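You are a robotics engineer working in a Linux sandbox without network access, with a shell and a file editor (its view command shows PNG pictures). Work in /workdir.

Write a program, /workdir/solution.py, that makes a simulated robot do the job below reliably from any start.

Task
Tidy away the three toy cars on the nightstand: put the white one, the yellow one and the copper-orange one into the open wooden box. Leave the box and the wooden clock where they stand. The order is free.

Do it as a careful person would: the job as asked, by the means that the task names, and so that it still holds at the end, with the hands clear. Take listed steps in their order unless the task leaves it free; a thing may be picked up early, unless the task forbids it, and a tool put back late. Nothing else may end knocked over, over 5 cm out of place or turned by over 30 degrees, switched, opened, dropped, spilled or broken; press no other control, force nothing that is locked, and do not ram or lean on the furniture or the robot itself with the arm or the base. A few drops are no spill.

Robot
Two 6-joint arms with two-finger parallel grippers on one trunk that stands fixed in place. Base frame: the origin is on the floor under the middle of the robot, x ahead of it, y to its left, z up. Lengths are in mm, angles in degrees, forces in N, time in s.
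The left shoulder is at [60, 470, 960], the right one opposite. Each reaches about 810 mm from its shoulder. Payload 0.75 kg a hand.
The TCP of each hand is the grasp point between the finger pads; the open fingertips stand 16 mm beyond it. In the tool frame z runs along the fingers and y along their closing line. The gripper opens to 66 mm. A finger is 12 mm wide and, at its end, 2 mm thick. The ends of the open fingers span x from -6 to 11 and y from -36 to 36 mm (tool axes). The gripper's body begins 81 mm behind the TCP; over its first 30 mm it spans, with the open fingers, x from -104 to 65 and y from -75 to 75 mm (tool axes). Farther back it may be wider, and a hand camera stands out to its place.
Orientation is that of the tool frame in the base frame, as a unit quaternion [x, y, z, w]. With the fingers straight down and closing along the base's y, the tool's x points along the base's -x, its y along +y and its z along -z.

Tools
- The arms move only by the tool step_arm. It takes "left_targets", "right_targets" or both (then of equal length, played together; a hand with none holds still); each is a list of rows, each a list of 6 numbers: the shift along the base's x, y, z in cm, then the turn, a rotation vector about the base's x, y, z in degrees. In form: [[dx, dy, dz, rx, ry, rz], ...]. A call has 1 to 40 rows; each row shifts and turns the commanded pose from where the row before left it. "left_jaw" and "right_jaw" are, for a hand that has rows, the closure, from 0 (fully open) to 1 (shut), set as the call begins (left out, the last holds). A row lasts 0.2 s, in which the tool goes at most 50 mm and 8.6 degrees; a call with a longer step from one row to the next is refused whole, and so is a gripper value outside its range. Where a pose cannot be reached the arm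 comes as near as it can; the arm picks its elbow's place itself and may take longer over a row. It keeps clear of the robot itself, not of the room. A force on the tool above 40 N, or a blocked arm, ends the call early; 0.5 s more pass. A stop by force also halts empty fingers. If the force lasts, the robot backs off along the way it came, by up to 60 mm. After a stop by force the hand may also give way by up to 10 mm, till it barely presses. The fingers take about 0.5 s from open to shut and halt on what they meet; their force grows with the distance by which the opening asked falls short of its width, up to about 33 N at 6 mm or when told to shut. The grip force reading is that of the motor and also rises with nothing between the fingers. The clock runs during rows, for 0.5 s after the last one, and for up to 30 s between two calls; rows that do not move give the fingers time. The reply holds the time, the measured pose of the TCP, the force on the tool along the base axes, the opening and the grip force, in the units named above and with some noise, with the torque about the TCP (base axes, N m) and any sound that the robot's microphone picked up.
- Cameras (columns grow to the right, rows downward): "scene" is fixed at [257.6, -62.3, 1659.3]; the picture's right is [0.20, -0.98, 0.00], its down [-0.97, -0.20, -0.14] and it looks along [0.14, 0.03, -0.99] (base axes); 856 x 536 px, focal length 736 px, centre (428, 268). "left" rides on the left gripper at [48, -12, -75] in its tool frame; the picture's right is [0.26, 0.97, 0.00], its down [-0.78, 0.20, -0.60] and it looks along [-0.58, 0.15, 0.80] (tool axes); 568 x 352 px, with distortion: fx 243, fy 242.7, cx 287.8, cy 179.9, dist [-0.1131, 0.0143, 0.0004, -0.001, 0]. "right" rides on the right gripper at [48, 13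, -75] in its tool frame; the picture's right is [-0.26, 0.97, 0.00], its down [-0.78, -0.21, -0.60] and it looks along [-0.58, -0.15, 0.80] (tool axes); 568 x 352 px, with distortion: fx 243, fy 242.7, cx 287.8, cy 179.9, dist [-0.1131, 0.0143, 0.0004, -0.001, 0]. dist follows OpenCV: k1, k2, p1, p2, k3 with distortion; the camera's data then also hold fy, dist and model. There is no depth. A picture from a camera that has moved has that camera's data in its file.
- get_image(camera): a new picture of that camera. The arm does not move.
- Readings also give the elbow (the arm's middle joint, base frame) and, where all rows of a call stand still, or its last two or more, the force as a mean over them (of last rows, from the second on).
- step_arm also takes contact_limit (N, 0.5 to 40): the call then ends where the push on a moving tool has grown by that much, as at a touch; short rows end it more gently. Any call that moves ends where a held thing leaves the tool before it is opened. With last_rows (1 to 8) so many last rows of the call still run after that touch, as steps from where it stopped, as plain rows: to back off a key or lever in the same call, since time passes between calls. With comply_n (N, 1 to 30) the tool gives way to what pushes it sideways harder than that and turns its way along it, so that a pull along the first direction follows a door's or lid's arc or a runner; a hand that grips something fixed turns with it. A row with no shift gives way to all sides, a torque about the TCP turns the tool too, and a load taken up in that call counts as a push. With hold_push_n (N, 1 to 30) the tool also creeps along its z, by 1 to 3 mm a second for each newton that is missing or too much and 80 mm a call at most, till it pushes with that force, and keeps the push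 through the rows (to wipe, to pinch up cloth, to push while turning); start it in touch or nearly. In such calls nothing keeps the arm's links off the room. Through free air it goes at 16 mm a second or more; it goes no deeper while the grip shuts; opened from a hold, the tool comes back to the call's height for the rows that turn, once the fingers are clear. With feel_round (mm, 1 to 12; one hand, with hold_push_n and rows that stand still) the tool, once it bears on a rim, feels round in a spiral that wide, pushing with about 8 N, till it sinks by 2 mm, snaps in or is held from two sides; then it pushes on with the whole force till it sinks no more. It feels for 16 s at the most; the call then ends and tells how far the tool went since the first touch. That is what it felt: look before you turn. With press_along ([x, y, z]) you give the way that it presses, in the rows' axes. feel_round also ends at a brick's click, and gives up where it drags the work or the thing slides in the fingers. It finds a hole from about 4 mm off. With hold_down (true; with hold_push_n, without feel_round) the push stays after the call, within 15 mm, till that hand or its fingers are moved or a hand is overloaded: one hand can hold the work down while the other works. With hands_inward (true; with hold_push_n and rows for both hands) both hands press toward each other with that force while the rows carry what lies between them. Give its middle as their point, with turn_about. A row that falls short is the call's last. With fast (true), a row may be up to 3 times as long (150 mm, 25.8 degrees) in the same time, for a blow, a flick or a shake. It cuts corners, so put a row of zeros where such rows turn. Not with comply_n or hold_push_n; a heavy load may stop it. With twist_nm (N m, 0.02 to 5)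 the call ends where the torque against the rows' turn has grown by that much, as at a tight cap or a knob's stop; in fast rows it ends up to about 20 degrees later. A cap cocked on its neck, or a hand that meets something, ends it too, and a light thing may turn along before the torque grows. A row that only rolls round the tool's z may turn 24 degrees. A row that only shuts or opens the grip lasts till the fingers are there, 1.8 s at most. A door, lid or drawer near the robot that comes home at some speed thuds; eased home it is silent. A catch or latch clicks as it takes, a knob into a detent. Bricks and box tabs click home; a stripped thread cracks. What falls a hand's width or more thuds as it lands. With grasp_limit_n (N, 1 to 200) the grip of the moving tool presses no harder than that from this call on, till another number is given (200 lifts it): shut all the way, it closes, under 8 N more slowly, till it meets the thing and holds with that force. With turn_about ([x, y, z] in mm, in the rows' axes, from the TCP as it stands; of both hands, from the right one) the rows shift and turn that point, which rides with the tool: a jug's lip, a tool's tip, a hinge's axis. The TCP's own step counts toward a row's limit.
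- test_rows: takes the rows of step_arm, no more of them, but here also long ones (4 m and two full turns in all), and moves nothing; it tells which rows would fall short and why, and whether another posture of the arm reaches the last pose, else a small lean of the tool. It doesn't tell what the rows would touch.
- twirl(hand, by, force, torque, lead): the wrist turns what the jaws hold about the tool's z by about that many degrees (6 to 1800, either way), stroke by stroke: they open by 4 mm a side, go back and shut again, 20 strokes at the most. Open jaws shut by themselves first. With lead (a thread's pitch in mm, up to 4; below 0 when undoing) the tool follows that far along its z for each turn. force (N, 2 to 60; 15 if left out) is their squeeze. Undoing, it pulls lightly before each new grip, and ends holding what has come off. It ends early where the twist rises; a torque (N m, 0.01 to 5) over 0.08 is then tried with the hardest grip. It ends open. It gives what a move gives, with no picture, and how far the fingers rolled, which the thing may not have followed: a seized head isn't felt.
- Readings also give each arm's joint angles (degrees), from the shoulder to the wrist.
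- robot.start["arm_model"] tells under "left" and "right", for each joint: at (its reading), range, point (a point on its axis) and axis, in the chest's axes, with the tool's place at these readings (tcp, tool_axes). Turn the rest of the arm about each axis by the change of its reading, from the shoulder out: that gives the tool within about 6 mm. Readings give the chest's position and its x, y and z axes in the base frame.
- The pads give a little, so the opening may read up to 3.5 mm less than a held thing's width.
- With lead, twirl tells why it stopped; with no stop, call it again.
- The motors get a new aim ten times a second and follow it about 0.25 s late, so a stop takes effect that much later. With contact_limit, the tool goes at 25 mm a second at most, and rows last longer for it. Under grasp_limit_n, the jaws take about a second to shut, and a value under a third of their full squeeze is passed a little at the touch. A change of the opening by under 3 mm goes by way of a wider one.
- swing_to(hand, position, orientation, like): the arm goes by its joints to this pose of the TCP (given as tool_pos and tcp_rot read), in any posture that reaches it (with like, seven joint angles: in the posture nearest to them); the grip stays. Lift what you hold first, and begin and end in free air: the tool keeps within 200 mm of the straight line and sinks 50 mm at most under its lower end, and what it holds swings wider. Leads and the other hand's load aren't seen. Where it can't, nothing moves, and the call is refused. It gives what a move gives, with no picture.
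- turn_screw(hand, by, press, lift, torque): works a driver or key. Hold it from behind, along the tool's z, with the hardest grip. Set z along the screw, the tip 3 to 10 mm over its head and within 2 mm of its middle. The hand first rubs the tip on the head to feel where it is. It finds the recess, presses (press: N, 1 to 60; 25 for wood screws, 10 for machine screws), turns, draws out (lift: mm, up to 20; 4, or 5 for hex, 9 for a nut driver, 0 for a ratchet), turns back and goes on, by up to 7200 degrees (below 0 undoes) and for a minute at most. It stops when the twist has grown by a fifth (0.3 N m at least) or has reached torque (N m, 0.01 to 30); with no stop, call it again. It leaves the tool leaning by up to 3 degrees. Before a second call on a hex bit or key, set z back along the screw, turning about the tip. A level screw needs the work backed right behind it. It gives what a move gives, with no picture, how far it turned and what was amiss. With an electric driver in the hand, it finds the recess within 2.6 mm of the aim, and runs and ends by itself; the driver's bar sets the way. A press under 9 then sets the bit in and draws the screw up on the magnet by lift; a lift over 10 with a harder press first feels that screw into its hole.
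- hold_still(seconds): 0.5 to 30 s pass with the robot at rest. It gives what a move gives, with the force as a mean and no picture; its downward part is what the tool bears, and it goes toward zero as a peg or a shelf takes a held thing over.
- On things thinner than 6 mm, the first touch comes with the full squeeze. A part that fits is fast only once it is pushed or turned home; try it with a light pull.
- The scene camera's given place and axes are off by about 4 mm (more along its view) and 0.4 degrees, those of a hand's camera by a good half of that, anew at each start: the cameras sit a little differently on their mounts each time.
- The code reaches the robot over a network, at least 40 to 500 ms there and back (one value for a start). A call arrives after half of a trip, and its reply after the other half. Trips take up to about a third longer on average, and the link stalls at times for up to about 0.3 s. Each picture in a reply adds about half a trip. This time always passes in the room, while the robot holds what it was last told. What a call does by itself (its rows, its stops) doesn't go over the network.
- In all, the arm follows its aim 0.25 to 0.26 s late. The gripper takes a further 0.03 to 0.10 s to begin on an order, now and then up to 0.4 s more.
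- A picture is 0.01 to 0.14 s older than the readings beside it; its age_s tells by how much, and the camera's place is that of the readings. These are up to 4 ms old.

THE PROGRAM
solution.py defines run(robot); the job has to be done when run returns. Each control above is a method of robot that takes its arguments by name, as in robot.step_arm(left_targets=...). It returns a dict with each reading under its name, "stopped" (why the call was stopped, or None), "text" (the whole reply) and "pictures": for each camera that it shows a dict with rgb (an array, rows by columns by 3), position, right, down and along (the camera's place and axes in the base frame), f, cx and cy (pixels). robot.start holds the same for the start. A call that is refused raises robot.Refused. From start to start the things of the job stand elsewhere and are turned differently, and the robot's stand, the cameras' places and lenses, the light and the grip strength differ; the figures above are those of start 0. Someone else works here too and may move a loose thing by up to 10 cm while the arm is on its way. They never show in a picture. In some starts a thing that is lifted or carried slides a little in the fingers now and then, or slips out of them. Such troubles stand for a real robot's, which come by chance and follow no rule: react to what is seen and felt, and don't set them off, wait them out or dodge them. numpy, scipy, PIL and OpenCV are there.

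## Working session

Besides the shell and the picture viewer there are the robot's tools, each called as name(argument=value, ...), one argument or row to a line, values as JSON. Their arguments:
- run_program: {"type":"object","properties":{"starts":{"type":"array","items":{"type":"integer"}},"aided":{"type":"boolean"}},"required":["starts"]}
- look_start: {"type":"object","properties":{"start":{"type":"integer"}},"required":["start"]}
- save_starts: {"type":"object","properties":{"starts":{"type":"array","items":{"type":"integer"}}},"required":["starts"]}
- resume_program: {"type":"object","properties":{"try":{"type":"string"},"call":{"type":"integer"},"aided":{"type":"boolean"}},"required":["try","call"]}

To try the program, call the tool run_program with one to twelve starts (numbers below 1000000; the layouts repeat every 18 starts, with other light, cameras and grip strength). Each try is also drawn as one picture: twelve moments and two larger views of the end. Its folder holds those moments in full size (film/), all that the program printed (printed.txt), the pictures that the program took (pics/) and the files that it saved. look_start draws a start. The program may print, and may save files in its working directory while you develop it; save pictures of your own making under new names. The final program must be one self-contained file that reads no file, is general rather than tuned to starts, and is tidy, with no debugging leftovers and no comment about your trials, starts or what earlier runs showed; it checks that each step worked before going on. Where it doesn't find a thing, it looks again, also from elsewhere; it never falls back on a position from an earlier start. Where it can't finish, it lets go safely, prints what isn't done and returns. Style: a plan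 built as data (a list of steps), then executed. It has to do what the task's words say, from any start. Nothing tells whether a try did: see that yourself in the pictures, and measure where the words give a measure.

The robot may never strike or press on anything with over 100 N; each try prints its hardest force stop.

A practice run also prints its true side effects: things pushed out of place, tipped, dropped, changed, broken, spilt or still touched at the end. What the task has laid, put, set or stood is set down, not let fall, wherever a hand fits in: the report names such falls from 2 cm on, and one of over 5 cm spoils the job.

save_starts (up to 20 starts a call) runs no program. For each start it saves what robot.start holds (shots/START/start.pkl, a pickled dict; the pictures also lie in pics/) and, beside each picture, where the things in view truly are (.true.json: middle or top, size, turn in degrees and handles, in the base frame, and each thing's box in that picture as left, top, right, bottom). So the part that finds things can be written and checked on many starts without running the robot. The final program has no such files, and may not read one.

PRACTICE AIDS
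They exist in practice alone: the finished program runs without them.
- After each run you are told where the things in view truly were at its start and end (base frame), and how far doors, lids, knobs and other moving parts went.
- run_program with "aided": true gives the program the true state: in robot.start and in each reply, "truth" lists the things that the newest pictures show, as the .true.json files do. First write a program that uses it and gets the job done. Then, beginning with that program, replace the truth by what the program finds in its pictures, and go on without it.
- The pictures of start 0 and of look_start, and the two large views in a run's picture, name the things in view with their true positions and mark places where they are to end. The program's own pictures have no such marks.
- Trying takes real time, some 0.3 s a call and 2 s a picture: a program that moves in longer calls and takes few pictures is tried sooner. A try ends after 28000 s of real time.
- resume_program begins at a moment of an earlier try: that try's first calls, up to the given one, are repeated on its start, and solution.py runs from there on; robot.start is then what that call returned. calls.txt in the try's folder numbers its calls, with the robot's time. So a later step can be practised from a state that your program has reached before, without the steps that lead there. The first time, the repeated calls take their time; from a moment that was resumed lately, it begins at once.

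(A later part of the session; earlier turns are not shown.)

View /workdir/dev/m0.png

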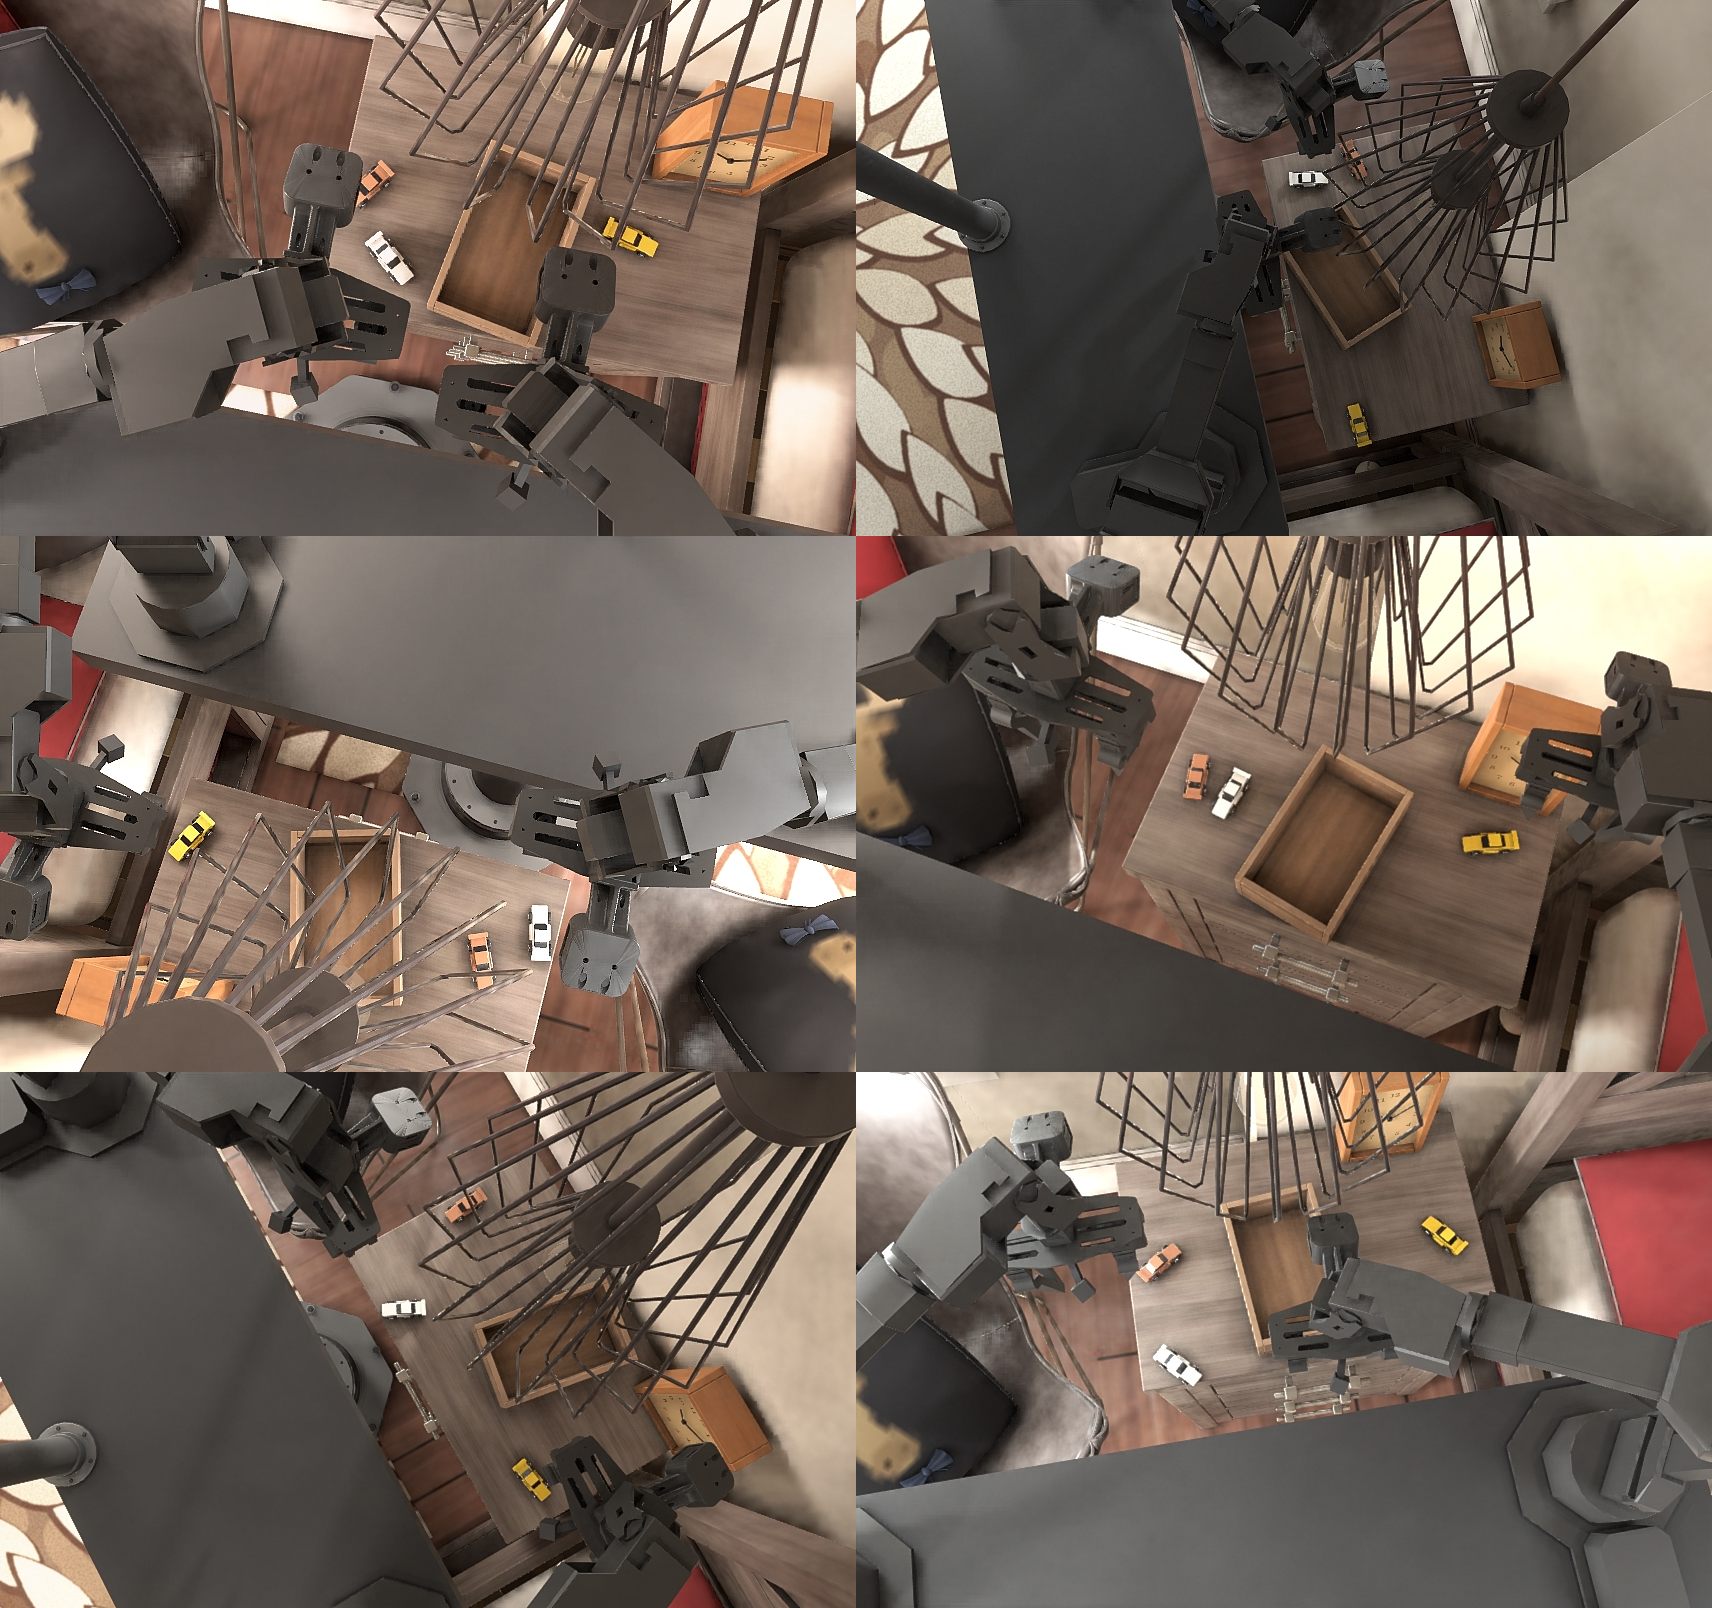

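View /workdir/dev/m1.png

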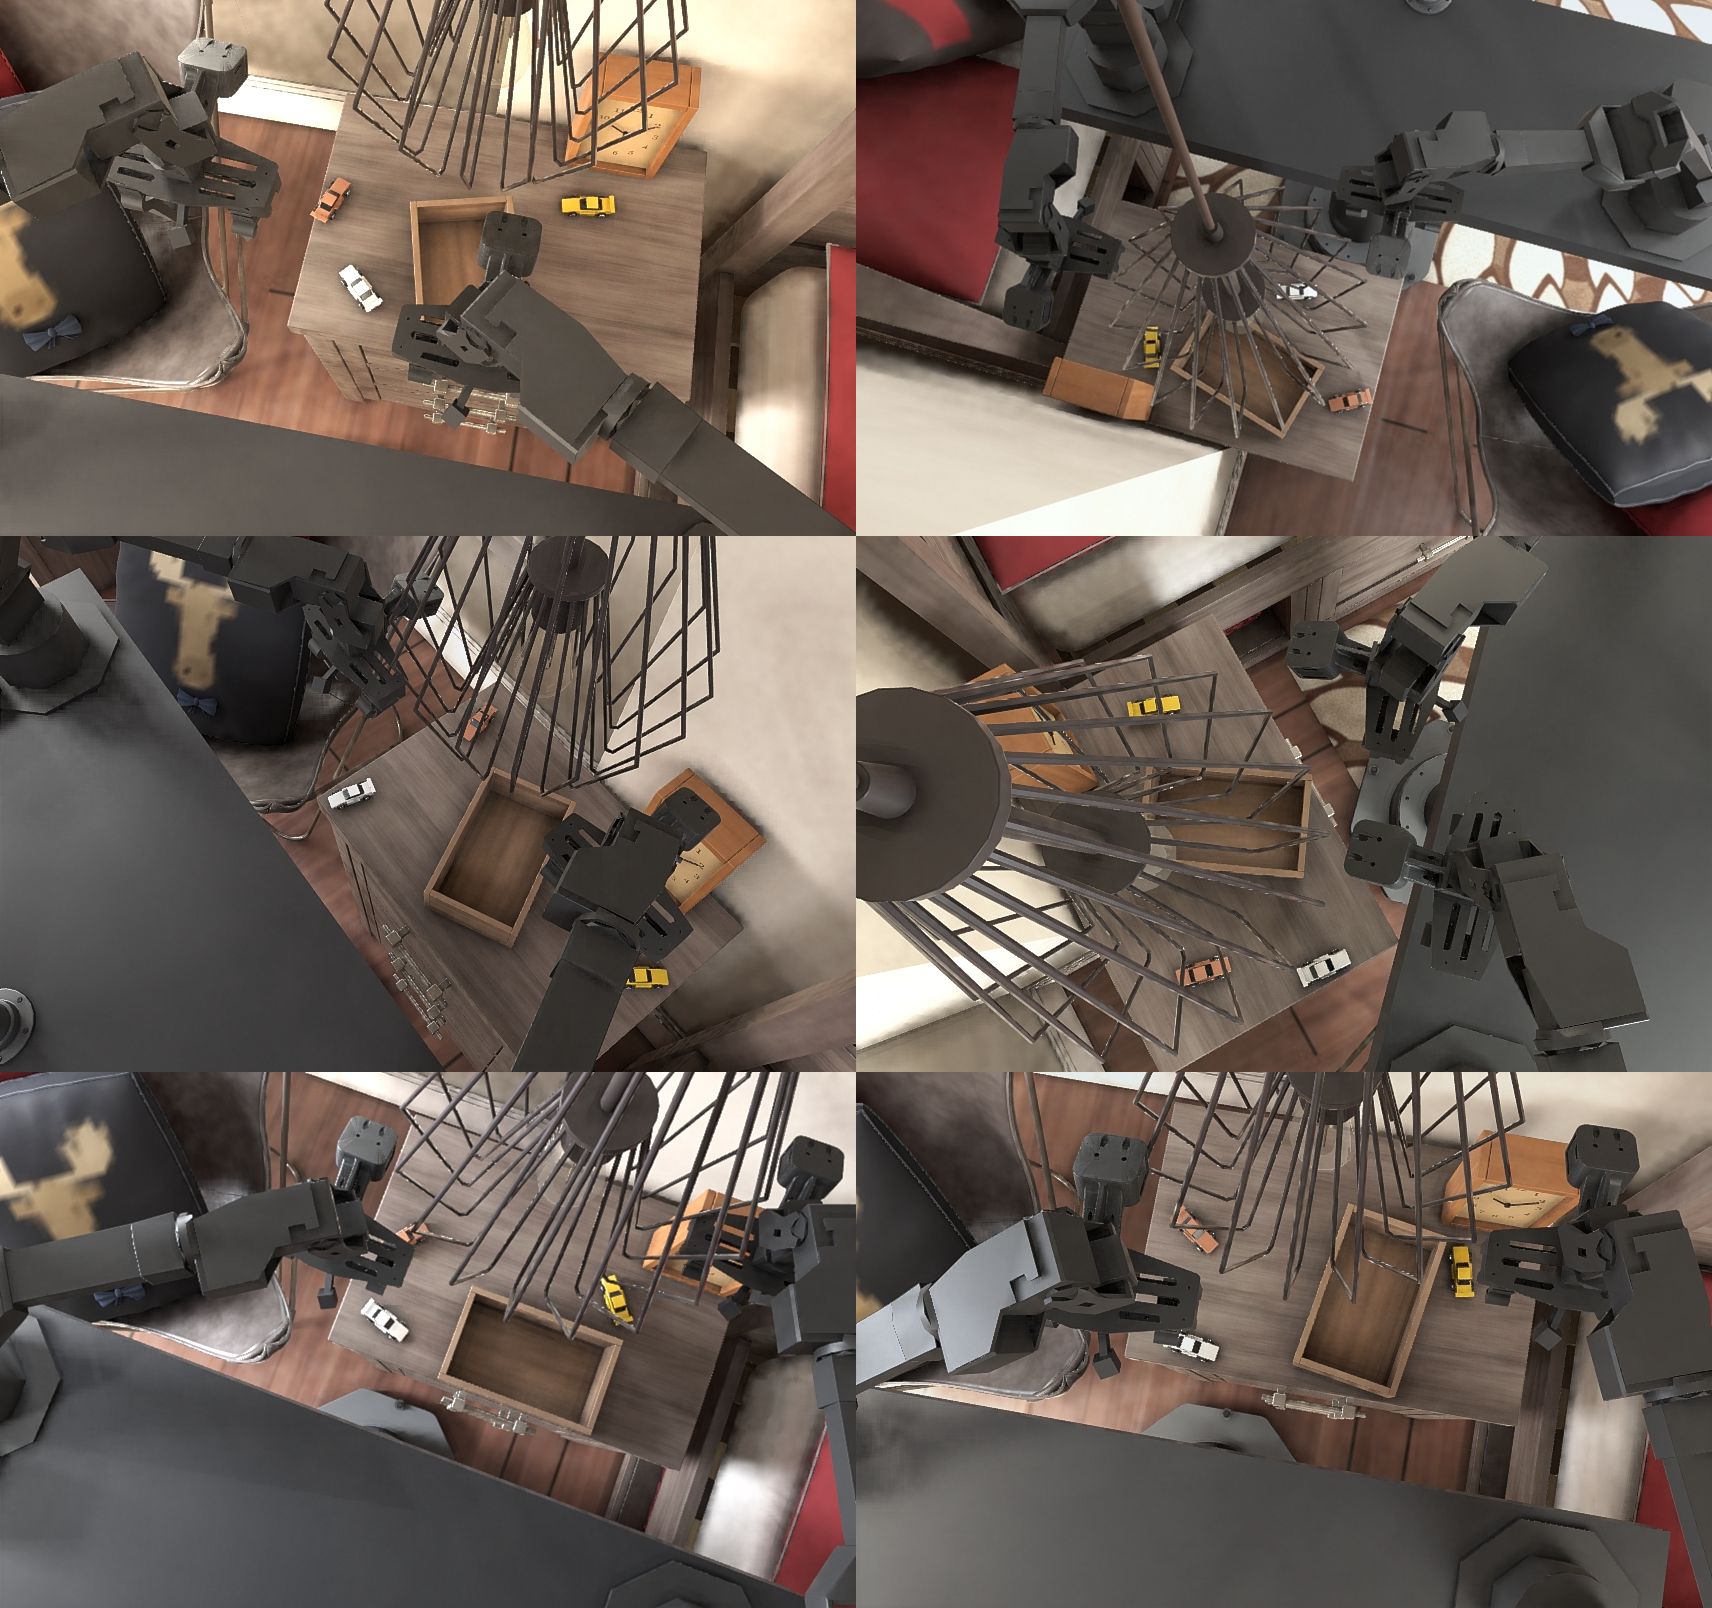

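View /workdir/dev/m2.png

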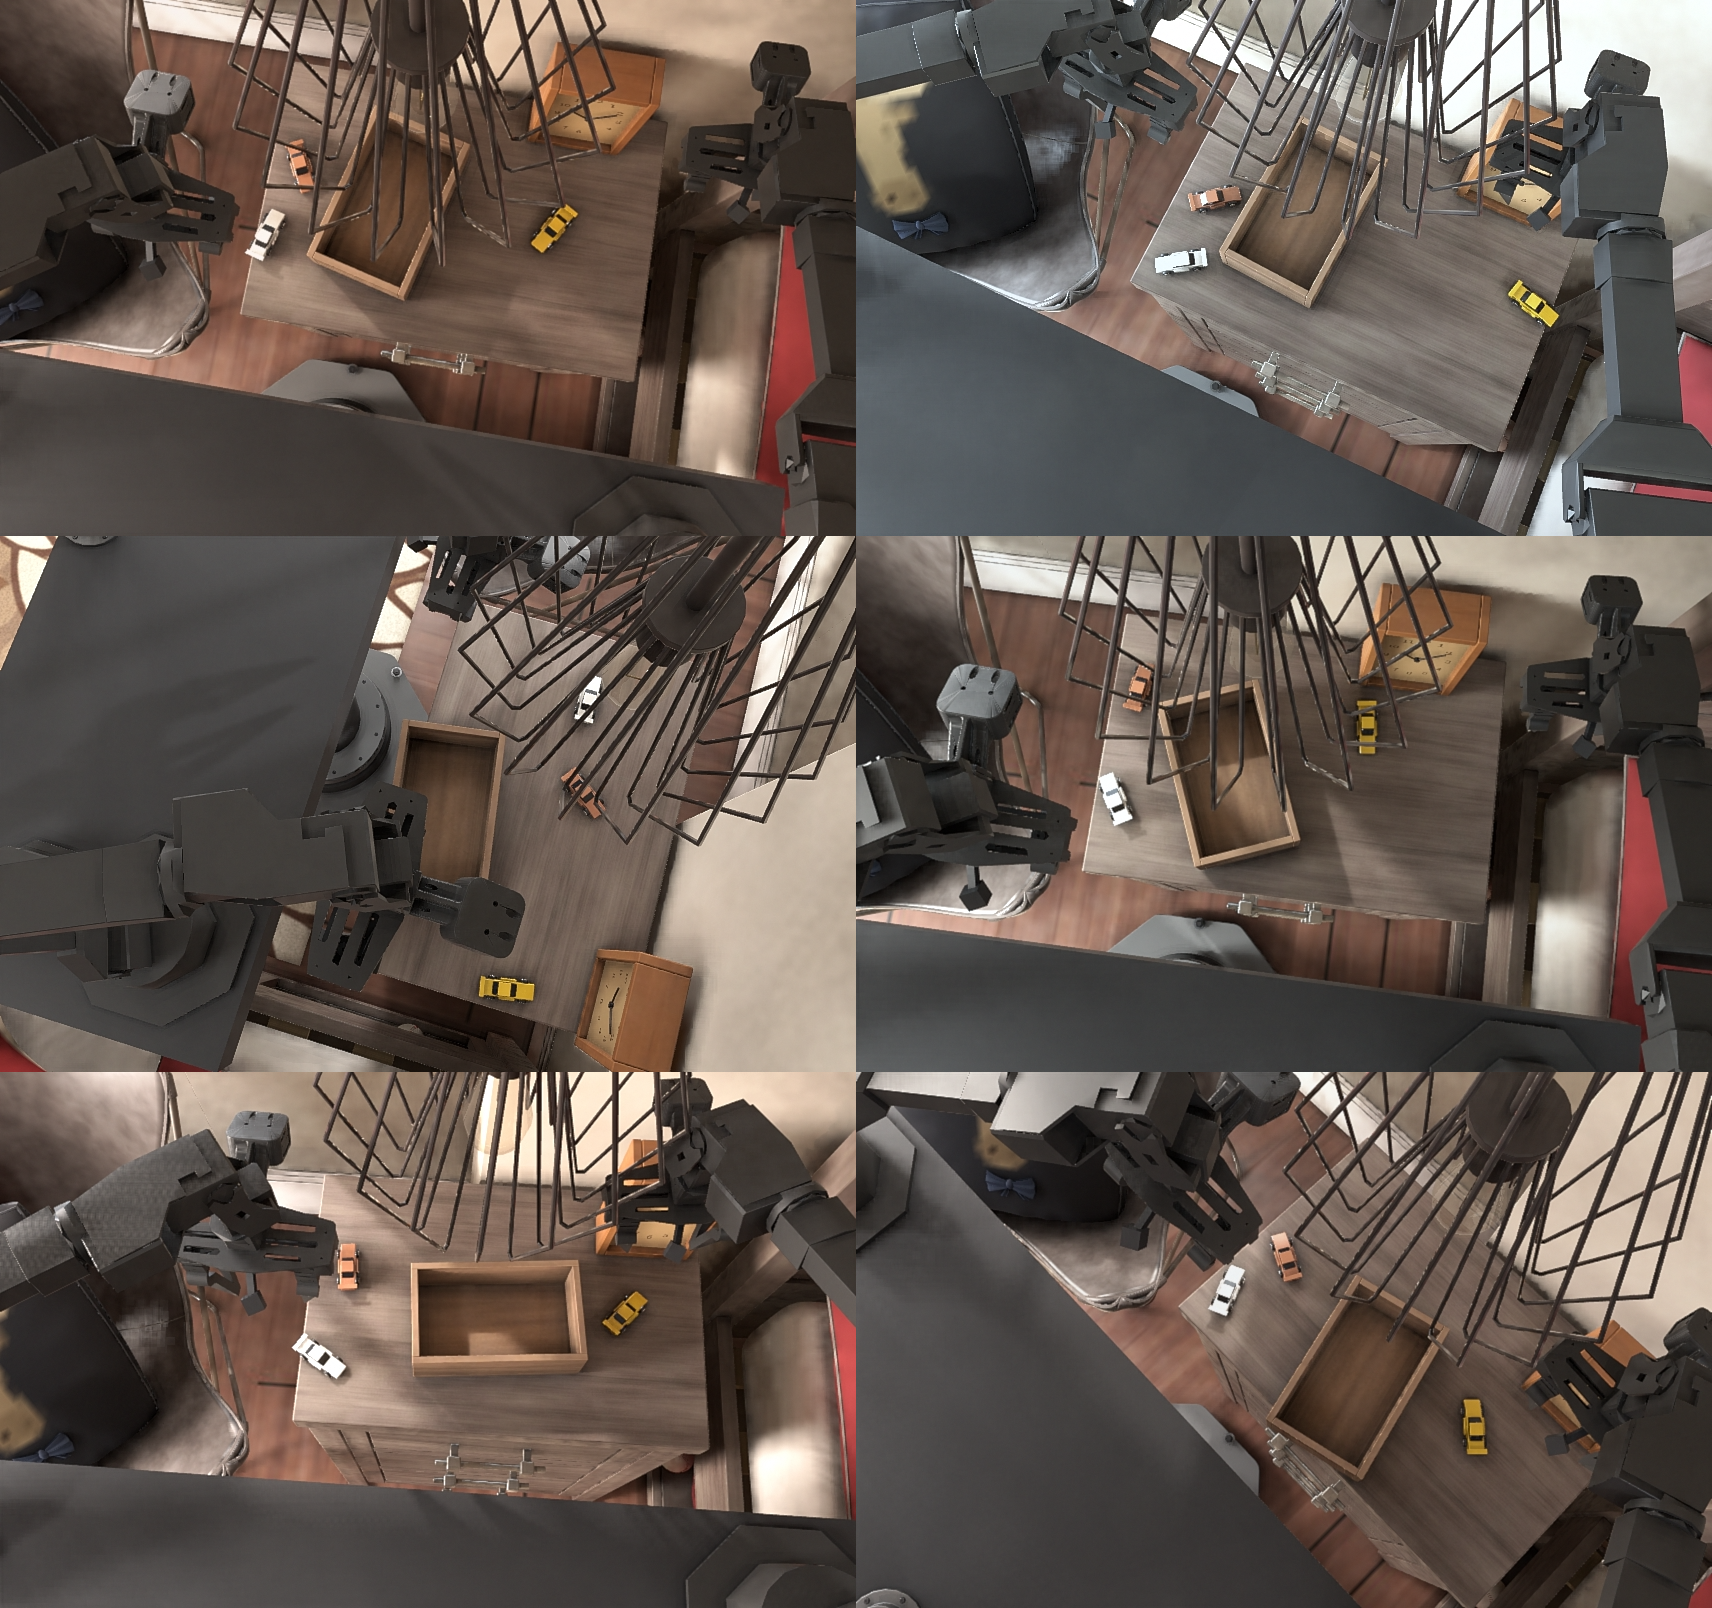

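```bash
cd /workdir; python3 -c "
from PIL import Image
a=Image.open('shots/3/pics/000_scene.png').crop((290,0,710,240)).resize((1260,720),Image.LANCZOS)
b=Image.open('shots/7/pics/000_scene.png').crop((220,160,640,460)).resize((1260,900),Image.LANCZOS)
im=Image.new('RGB',(1260,1620)); im.paste(a,(0,0)); im.paste(b,(0,720)); im.save('dev/z.png')
"
```

```text
(no output)
```

View /workdir/dev/z.png

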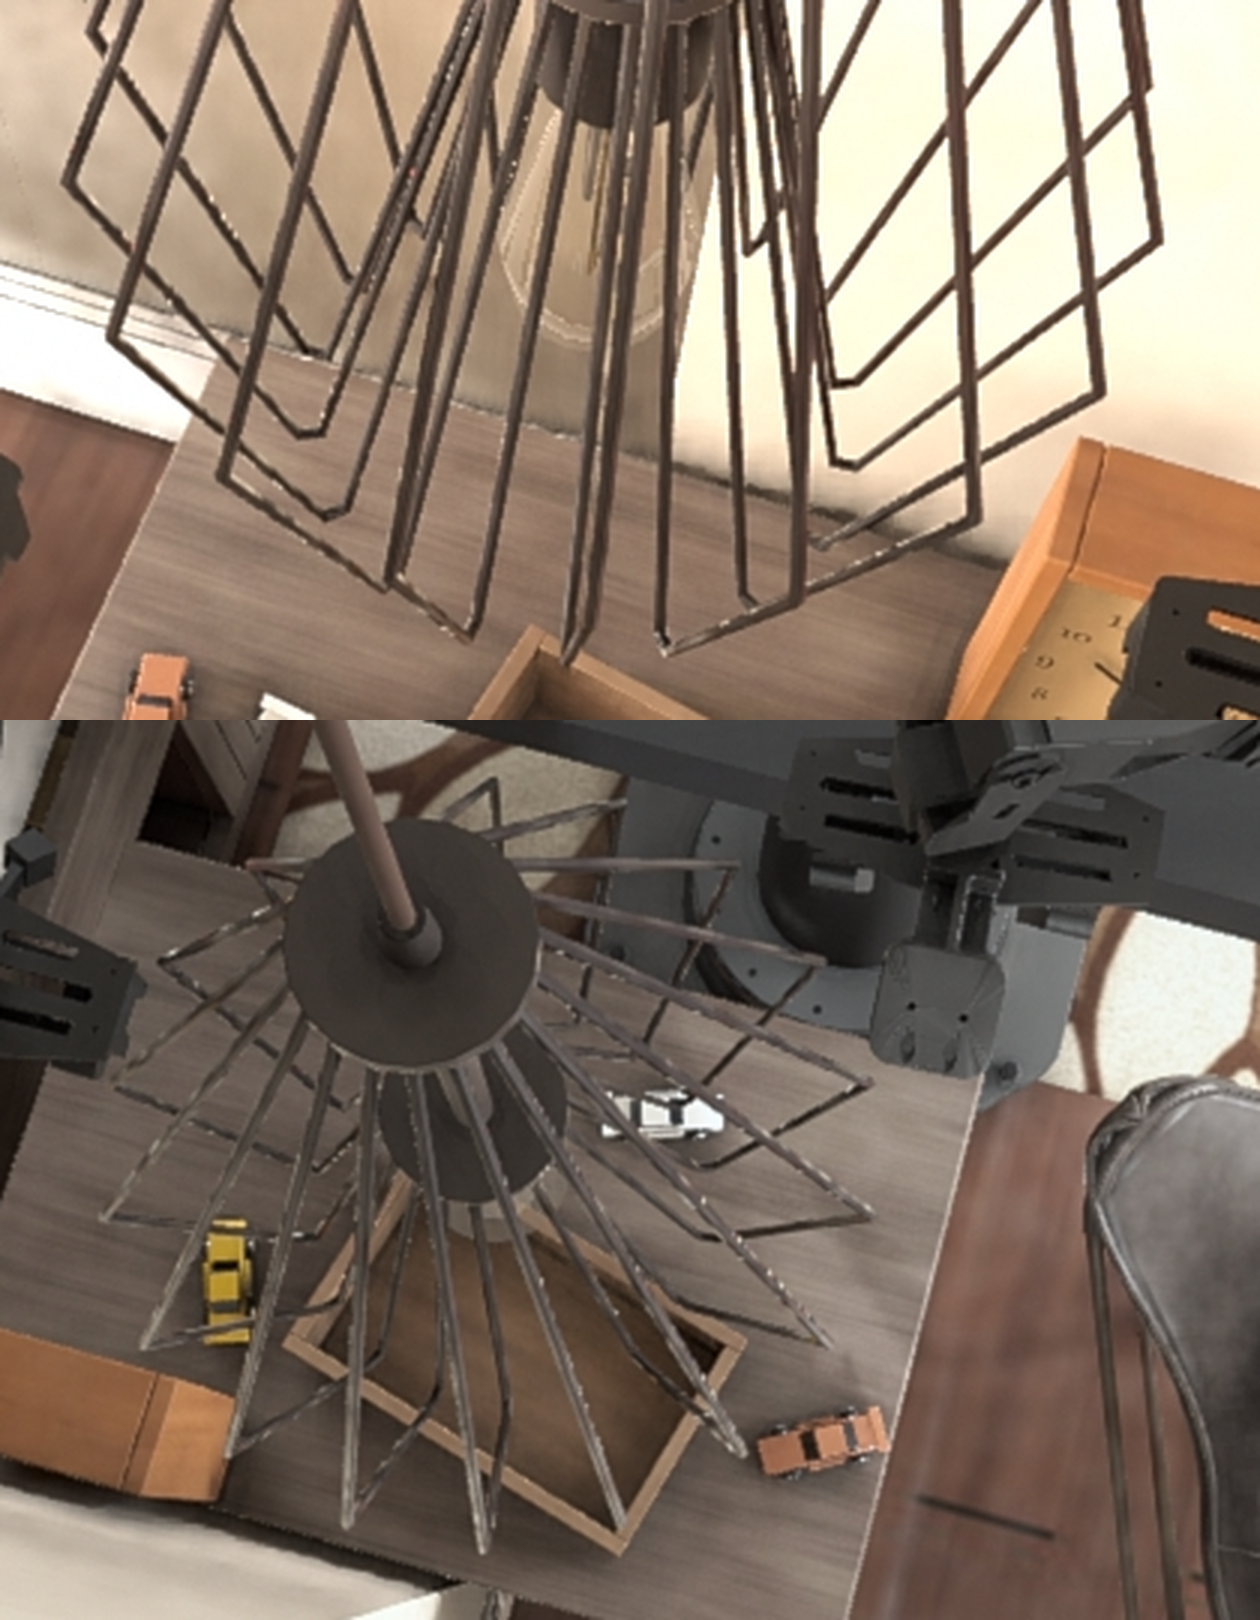

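```bash
cd /workdir; cat > dev/common.py <<'E'
import json,pickle,numpy as np,cv2
def load(s):
    d=pickle.load(open(f'/workdir/shots/{s}/start.pkl','rb'))
    T={}
    for c in ('scene','left','right'):
        for t in json.load(open(f'/workdir/shots/{s}/pics/000_{c}.true.json'))['things']:
            T.setdefault((t['name'],tuple(t['centre'])),t)
    return d,list(T.values())
def proj(p,X):
    X=np.asarray(X,float)-p['position']
    x,y,z=X@p['right'],X@p['down'],X@p['along']
    x=x/z;y=y/z
    if 'dist' in p:
        k1,k2,p1,p2,k3=p['dist']; r2=x*x+y*y; g=1+k1*r2+k2*r2*r2+k3*r2**3
        x,y=x*g+2*p1*x*y+p2*(r2+2*x*x),y*g+p1*(r2+2*y*y)+2*p2*x*y
    return np.stack([p['f']*x+p['cx'],p.get('fy',p['f'])*y+p['cy']],-1)
E
cat > dev/lampfit.py <<'E'
from common import *
from scipy.optimize import least_squares
# hand-picked corners, start 3 (crop 290,0 x3) and start 7 (crop 220,160 x3, offset 720)
d3,_=load(3); d7,_=load(7)
p3=d3['pictures']['scene'];p7=d7['pictures']['scene']
def ray(p,uv):
    v=p['along']+p['right']*(uv[0]-p['cx'])/p['f']+p['down']*(uv[1]-p['cy'])/p['f']; return v
o3=[(95,38),(70,182),(115,338),(225,478),(390,580),(592,625),(800,600),(975,520),(1100,393),(1157,240),(1147,85)]
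o7=[(250,863),(163,962),(112,1085),(103,1217),(143,1345),(230,1455),(347,1525),(483,1553),(622,1528),(743,1455),(830,1343),(872,1215),(870,1083),(822,960),(737,865),(625,803),(493,780)]
b3=[(305,437),(325,520),(470,638),(568,660),(667,652),(858,467),(858,384),(310,350)]
def circ(p,pts,name):
    for z in range(1000,1160,15):
        P=np.array([p['position']+ray(p,u)*(z-p['position'][2])/ray(p,u)[2] for u in pts])[:,:2]
        f=least_squares(lambda q:np.linalg.norm(P-q[:2],axis=1)-q[2],[470,-130,150])
        print(name,z,f.x.round(1),np.abs(f.fun).max().round(1), np.round(np.degrees(np.arctan2(*(P-f.x[:2]).T[::-1])))[:6])
circ(p3,[(290+u/3,v/3) for u,v in o3],'o3')
circ(p7,[(220+u/3,160+(v-720)/3) for u,v in o7],'o7')
circ(p3,[(290+u/3,v/3) for u,v in b3],'b3')
E
cd dev; python3 lampfit.py
```

```text
o3 1000 [ 588.3 -114.9  197.9] 0.9 [  96.  115.  135.  155.  175. -165.]
o3 1015 [ 576.5 -117.2  193.4] 0.9 [  96.  115.  135.  155.  175. -165.]
o3 1030 [ 564.7 -119.5  188.9] 0.9 [  96.  115.  135.  155.  175. -165.]
o3 1045 [ 552.9 -121.9  184.4] 0.8 [  96.  115.  135.  155.  175. -165.]
o3 1060 [ 541.1 -124.2  179.9] 0.8 [  96.  115.  135.  155.  175. -165.]
o3 1075 [ 529.3 -126.6  175.4] 0.8 [  96.  115.  135.  155.  175. -165.]
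o3 1090 [ 517.5 -128.9  170.9] 0.8 [  96.  115.  135.  155.  175. -165.]
o3 1105 [ 505.7 -131.3  166.4] 0.8 [  96.  115.  135.  155.  175. -165.]
o3 1120 [ 493.9 -133.6  161.9] 0.7 [  96.  115.  135.  155.  175. -165.]
o3 1135 [ 482.1 -136.   157.4] 0.7 [  96.  115.  135.  155.  175. -165.]
o3 1150 [ 470.3 -138.3  152.9] 0.7 [  96.  115.  135.  155.  175. -165.]
o7 1000 [ 444.8 -140.9  180.4] 1.4 [-124. -104.  -84.  -64.  -44.  -24.]
o7 1015 [ 447.1 -139.3  177.7] 1.3 [-124. -104.  -84.  -64.  -44.  -24.]
o7 1030 [ 449.3 -137.7  175.1] 1.3 [-124. -104.  -84.  -64.  -44.  -24.]
o7 1045 [ 451.6 -136.1  172.4] 1.3 [-124. -104.  -84.  -64.  -44.  -24.]
o7 1060 [ 453.9 -134.5  169.7] 1.3 [-124. -104.  -84.  -64.  -44.  -24.]
o7 1075 [ 456.2 -132.9  167. ] 1.3 [-124. -104.  -84.  -64.  -44.  -24.]
o7 1090 [ 458.5 -131.3  164.3] 1.2 [-124. -104.  -84.  -64.  -44.  -24.]
o7 1105 [ 460.8 -129.7  161.7] 1.2 [-124. -104.  -84.  -64.  -44.  -24.]
o7 1120 [ 463.1 -128.1  159. ] 1.2 [-124. -104.  -84.  -64.  -44.  -24.]
o7 1135 [ 465.4 -126.4  156.3] 1.2 [-124. -104.  -84.  -64.  -44.  -24.]
o7 1150 [ 467.6 -124.8  153.6] 1.2 [-124. -104.  -84.  -64.  -44.  -24.]
b3 1000 [ 475.  -138.1   96.9] 1.4 [ 116.  136.  175. -165. -145.  -85.]
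b3 1015 [ 465.8 -139.9   94.7] 1.3 [ 116.  136.  175. -165. -145.  -85.]
b3 1030 [ 456.5 -141.7   92.5] 1.3 [ 116.  136.  175. -165. -145.  -85.]
b3 1045 [ 447.3 -143.6   90.3] 1.3 [ 116.  136.  175. -165. -145.  -85.]
b3 1060 [ 438.1 -145.4   88.1] 1.2 [ 116.  136.  175. -165. -145.  -85.]
b3 1075 [ 428.9 -147.2   85.9] 1.2 [ 116.  136.  175. -165. -145.  -85.]
b3 1090 [ 419.6 -149.    83.7] 1.2 [ 116.  136.  175. -165. -145.  -85.]
b3 1105 [ 410.4 -150.8   81.5] 1.1 [ 116.  136.  175. -165. -145.  -85.]
b3 1120 [ 401.2 -152.6   79.3] 1.1 [ 116.  136.  175. -165. -145.  -85.]
b3 1135 [ 392.  -154.5   77.1] 1.1 [ 116.  136.  175. -165. -145.  -85.]
b3 1150 [ 382.7 -156.3   74.9] 1.0 [ 116.  136.  175. -165. -145.  -85.]
```

```bash
cd /workdir/dev; cat >> common.py <<'E'
def ortho(p,z,x0,x1,y0,y1,res=1.0):
    xs=np.arange(x1,x0,-res); ys=np.arange(y1,y0,-res)
    X,Y=np.meshgrid(xs,ys,indexing='ij')
    uv=proj(p,np.stack([X,Y,np.full_like(X,z)],-1)).astype(np.float32)
    return cv2.remap(p['rgb'],uv[...,0],uv[...,1],cv2.INTER_LINEAR)
def save(name,im): cv2.imwrite('/workdir/dev/'+name,np.ascontiguousarray(im[...,::-1]))
E
cat > o.py <<'E'
from common import *
ims=[]
for s in [2,3,4,5,7,8,10,12,13,14,15,16,17]:
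    d,T=load(s); ims.append(ortho(d['pictures']['scene'],691,100,800,-750,300,0.75))
m=np.median(np.array(ims),0).astype(np.uint8).copy()
for x in range(100,800,100):
    v=int((800-x)/.75); cv2.line(m,(0,v),(20,v),(0,255,0)); cv2.putText(m,str(x),(22,v+4),0,.5,(0,255,0))
for y in range(-700,300,100):
    u=int((300-y)/.75); cv2.line(m,(u,0),(u,20),(0,255,0)); cv2.putText(m,str(y),(u-10,35),0,.5,(0,255,0))
save('z.png',m)
E
python3 o.py
```

```text
(no output)
```

View /workdir/dev/z.png

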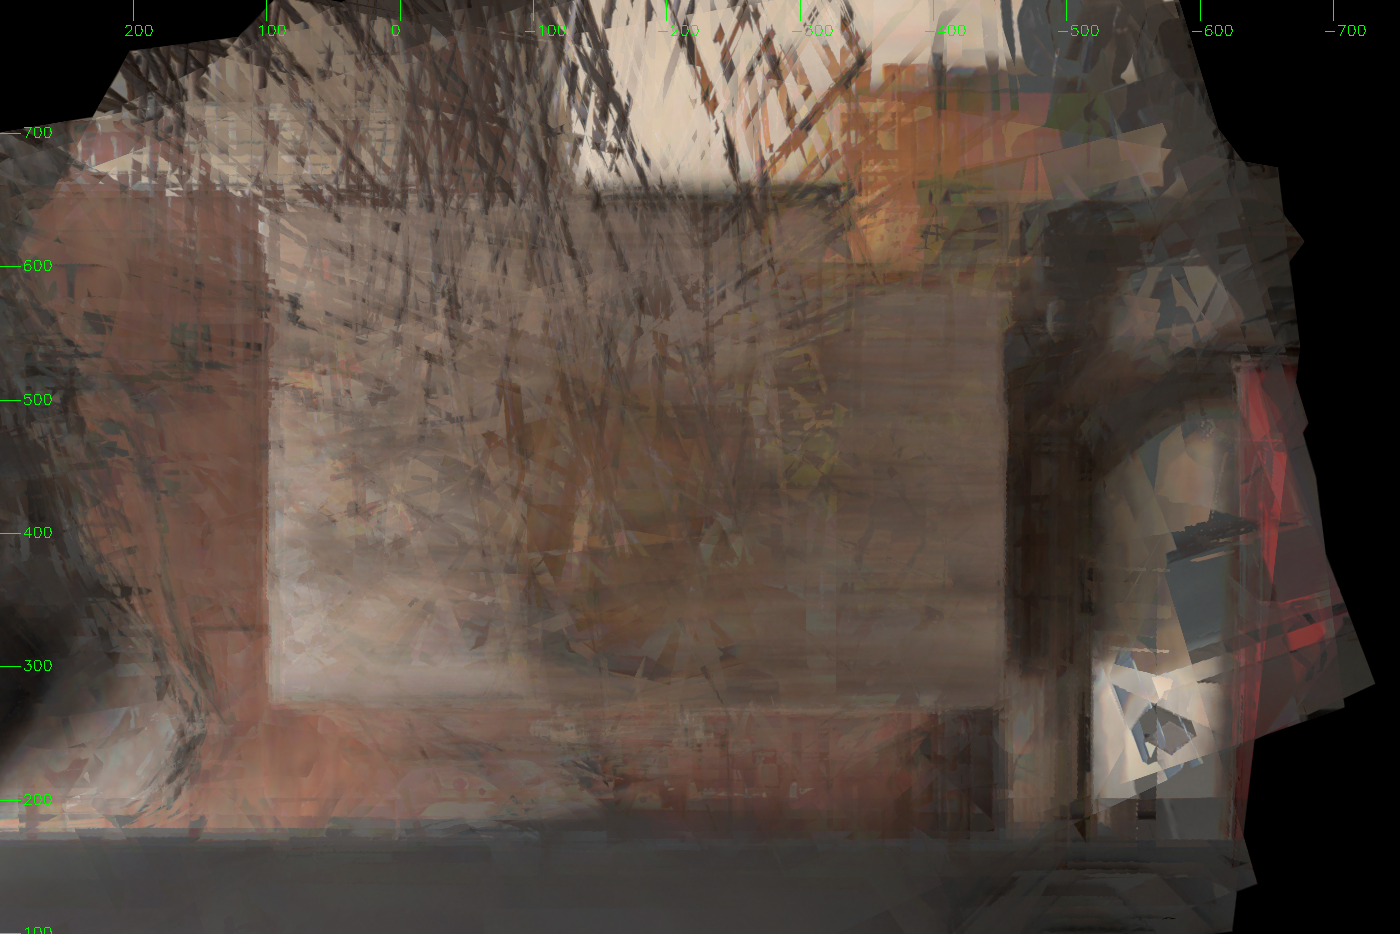

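```bash
cd /workdir; cat > dev/exphead.py <<'E'
import numpy as np, pickle
from scipy.spatial.transform import Rotation as Rot
DOWN=np.diag([-1.,1,-1])
def tool(yaw,tilt=0):
    # yaw: direction of tool -x ; tilt>0: fingers point forward (toward tool -x)
    return Rot.from_euler('z',yaw,degrees=True).as_matrix()@Rot.from_euler('y',-tilt,degrees=True).as_matrix()@DOWN
class Ex:
    def __init__(s,robot):
        s.r=robot; s.last=robot.start; s.log=[('start',robot.start)]
        s.cmd={h:s.pose(h) for h in('left','right')}
    def pose(s,h):
        return np.array(s.last[h+'_tool_pos'],float),Rot.from_quat(s.last[h+'_tcp_rot']).as_matrix()
    def note(s,tag,r,h=None):
        if 'left_tool_pos' in r: s.last=r
        s.log.append((tag,r))
        if h:
            p,R=s.pose(h); cp,cR=s.cmd[h]
            print(tag,'t',r['t'],'stop',r['stopped'],'pos',p,'err',(p-cp).round(1),np.degrees(Rot.from_matrix(R@cR.T).as_rotvec()).round(1),'F',r[h+'_force'],'gap',r[h+'_finger_gap'],r[h+'_grip_force'],list(r.get('pictures',{})))
        return r
    def go(s,h,p,R=None,jaw=None,step=25,still=2,tag='go',**kw):
        cp,cR=s.cmd[h]; R=cR if R is None else R; p=np.array(p,float)
        rv=np.degrees(Rot.from_matrix(R@cR.T).as_rotvec())
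        n=int(max(1,np.ceil(np.linalg.norm(p-cp)/step),np.ceil(np.linalg.norm(rv)/7)))
        rows=[list((p-cp)/10/n)+list(rv/n)]*n+[[0]*6]*still
        a={h+'_targets':rows}
        if jaw is not None:a[h+'_jaw']=jaw
        r=s.r.step_arm(**a,**kw); s.cmd[h]=(p,R)
        return s.note(tag,r,h)
    def pic(s,c,tag='pic'):
        r=s.r.get_image(camera=c); s.log.append((tag,r)); return r
    def save(s): pickle.dump(s.log,open('log.pkl','wb'))
E
cat dev/exphead.py > solution.py; cat >> solution.py <<'E'
def run(robot):
    e=Ex(robot)
    print([a for a in dir(robot) if not a.startswith('_')])
    try:
        r=e.go('left',[300,120,900],tool(0)); print(r['text']); print(r.keys())
        r=e.pic('scene'); print(r.keys(), r['text'])
        for j in (0.35,0.6,1.0,0.0):
            e.go('left',[300,120,900],jaw=j,still=4,tag=f'jaw{j}')
        e.go('left',[420,60,830],tool(12),tag='c1')
        e.go('left',[430,48,790],tool(12),tag='c2')
        e.go('left',[430,48,760],tool(12),tag='c3')
        e.pic('scene')
        e.go('left',[430,48,745],tool(12),tag='c4')
        e.go('left',[420,48,770],tool(12,25),tag='c5')
        e.go('left',[420,48,770],tool(12,-25),tag='c6')
        e.go('left',[420,20,780],tool(-70,25),tag='c7')
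        e.go('left',[330,40,780],tool(-70,0),tag='c8')
        r=e.go('left',[330,40,690],tool(-70,0),tag='touch',step=5,still=0,contact_limit=6); print(r['text'])
        r=e.go('left',[330,40,690],tool(-70,0),tag='zero',still=2)
        r=e.go('left',[330,40,750],tool(-70,0),tag='up60',still=2)
        e.go('right',[400,-380,900],tool(0),tag='r0')
        e.go('right',[450,-368,800],tool(60),tag='r1')
        e.go('right',[472,-368,760],tool(113),tag='r2')
        e.pic('scene')
        e.go('right',[472,-368,770],tool(113,30),tag='r3')
        e.go('right',[400,-250,820],tool(70,30),tag='r4')
        e.pic('scene')
    finally: e.save()
E
```

```text
(no output)
```

run_program(
  starts=[3],
  aided=true,
)

```text
start 3: the program ran to its end; ended at 52 s after 25 calls; force stops 0; side effects: none; picture: runs/002_start3/film.png
truly, at the start (base frame, mm): toy car middle [420.0, -7.0, 703.0], turned 172.0 degrees; wooden box middle [388.0, -157.0, 724.0], turned -102.0 degrees; toy car middle [430.0, 48.0, 703.0], turned 12.0 degrees; toy car middle [472.0, -368.0, 703.0], turned 113.0 degrees; wooden clock middle [570.0, -372.0, 791.0], turned -90.0 degrees; cage pendant middle [470.0, -130.0, 1248.0], turned -90.0 degrees; front wheel middle [464.0, -349.0, 697.0], turned to 0.0 degrees (shut 0.0, open 360.0); rear wheel middle [480.0, -387.0, 697.0], turned to 0.0 degrees (shut 0.0, open 360.0); rear wheel middle [409.0, 43.0, 697.0], turned to -0.0 degrees (shut 0.0, open 360.0); front wheel middle [399.0, -4.0, 697.0], turned to 0.0 degrees (shut 0.0, open 360.0); front wheel middle [451.0, 53.0, 697.0], turned to -0.0 degrees (shut 0.0, open 360.0); rear wheel middle [441.0, -10.0, 697.0], turned to 0.0 degrees (shut 0.0, open 360.0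)
truly, at the end (base frame, mm): toy car middle [420.0, -7.0, 703.0], turned 172.0 degrees; wooden box middle [388.0, -157.0, 724.0], turned -102.0 degrees; toy car middle [430.0, 48.0, 703.0], turned 12.0 degrees; toy car middle [472.0, -368.0, 703.0], turned 113.0 degrees; rear wheel middle [409.0, 43.0, 697.0], turned to -0.0 degrees (shut 0.0, open 360.0); front wheel middle [399.0, -4.0, 697.0], turned to 0.0 degrees (shut 0.0, open 360.0); rear wheel middle [441.0, -10.0, 697.0], turned to 0.0 degrees (shut 0.0, open 360.0); wooden clock middle [570.0, -372.0, 791.0], turned -90.0 degrees; top nightstand drawer middle [417.0, -179.0, 523.0], slid to -0.0 (shut 0.0, open 250.0); cage pendant middle [470.0, -130.0, 1248.0], turned -90.0 degrees
truly, parts that move: front wheel turns from 0 (shut) to 360 (open) degrees: 0 at the start, 0 to 0 on the way, 0 at the end; rear wheel turns from 0 (shut) to 360 (open) degrees: 0 at the start, 0 to 0 on the way, 0 at the end; rear wheel turns from 0 (shut) to 360 (open) degrees: -0 at the start, -0 to -0 on the way, -0 at the end; front wheel turns from 0 (shut) to 360 (open) degrees: 0 at the start, 0 to 0 on the way, 0 at the end; front wheel turns from 0 (shut) to 360 (open) degrees: -0 at the start, -0 to -0 on the way, -0 at the end; rear wheel turns from 0 (shut) to 360 (open) degrees: 0 at the start, 0 to 0 on the way, 0 at the end; top nightstand drawer slides from 0 (shut) to 250 (open) mm: -0 at the start, -0 to -0 on the way, -0 at the end; front wheel turns from 0 (shut) to 360 (open) degrees: 0 at the start, 0 to 0 on the way, 0 at the end

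c5 t 22.9 stop None pos [414.1  58.  753.1] err [ -5.9  10.  -16.9] [ 1.4  1.  -0.4] F [8.0, -11.6, -7.8] gap 66.1 0.1 []
c6 t 25.9 stop None pos [415.4  51.7 771.2] err [-4.6  3.7  1.2] [ 0.1 -0.2  0.5] F [-26.3, 23.4, 4.2] gap 66.1 0.0 []
c7 t 30.1 stop None pos [412.4  27.8 762. ] err [ -7.6   7.8 -18. ] [ 1.4  2.8 -0.6] F [15.4, -15.5, -7.4] gap 66.1 0.1 []
c8 t 32.2 stop None pos [325.6  50.8 769.9] err [ -4.4  10.8 -10.1] [1.1 2.3 0.2] F [-3.9, 6.5, -4.6] gap 66.1 0.1 []
touch t 34.0 stop stopped in row 4 (left hand): the force on the tool changed by as much as was asked; the commanded pose now lies on the row's line, as far along as the tool got pos [327.2  47.2 770.2] err [-2.8  7.2 80.2] [0.2 1.7 0.2] F [3.0, -4.7, -0.3] gap 66.1 0.1 []
t: 34.0
left_tool_pos: [327.2, 47.2, 770.2]
left_tcp_rot: [0.572, 0.82, -0.007, -0.013]
left_force: [3.0, -4.7, -0.3]
left_wrist_torque: [-0.09, 0.03, 0.04]
left_finger_gap: 66.1
left_grip_force: 0.1
left_joint angles: [57.2, 44.3, 0.0, 78.7, 1.6, 58.1, -13.5]
left_elbow: [197.2, 257.9, 1132.2]
right_tool_pos: [402.5, -389.9, 987.3]
right_tcp_rot: [-0.001, 1.0, -0.002, -0.004]
right_force: [0.5, 0.4, -0.9]
right_wrist_torque: [-0.04, 0.0, 0.0]
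right_finger_gap: 66.0
right_grip_force: 0.1
right_joint angles: [13.2, 0.6, 0.0, 103.4, 0.0, 76.6, 13.1]
right_elbow: [122.2, -458.4, 1259.8]
left joints allow a turn about the tool's z of: [160.0, -180.0]
chest position: [0.0, 0.3, 959.9]
chest axes: [[1.0, 0.0, 0.0], [0.0, 1.0, 0.0], [0.0, 0.0, 1.0]]
stopped in row 4 (left hand): the force on the tool changed by as much as was asked; the commanded pose now lies on the row's line, as far along as the tool got
zero t 35.5 stop None pos [327.1  47.1 770.2] err [-2.9  7.1 80.2] [0.2 1.7 0.2] F [-3.4, 6.9, 0.3] gap 66.1 0.0 []
up60 t 37.4 stop None pos [323.6  51.  814.9] err [-6.4 11.  64.9] [1.8 2.8 0.2] F [0.0, 2.4, -9.0] gap 66.1 0.1 []
r0 t 39.6 stop None pos [ 401.5 -381.3  906.1] err [ 1.5 -1.3  6.1] [ 0.1 -0.6  0.1] F [2.5, -0.9, 6.1] gap 66.0 0.1 []
r1 t 42.7 stop None pos [ 445.  -369.3  801. ] err [-5.  -1.3  1. ] [ 0.6  1.  -0.1] F [-13.2, -1.9, 3.6] gap 66.0 0.1 []
r2 t 45.7 stop None pos [ 467.7 -367.3  762.1] err [-4.3  0.7  2.1] [0.4 1.9 0. ] F [-12.6, -2.2, 4.5] gap 66.0 0.0 []
r3 t 48.7 stop None pos [ 468.6 -367.6  771.4] err [-3.4  0.4  1.4] [0.3 1.2 0.7] F [-16.3, 0.9, 3.7] gap 66.0 0.2 []
r4 t 51.5 stop None pos [ 398.4 -252.2  812.9] err [-1.6 -2.2 -7.1] [0.1 1.9 0.4] F [11.6, 3.9, -6.9] gap 66.0 0.1 []
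```

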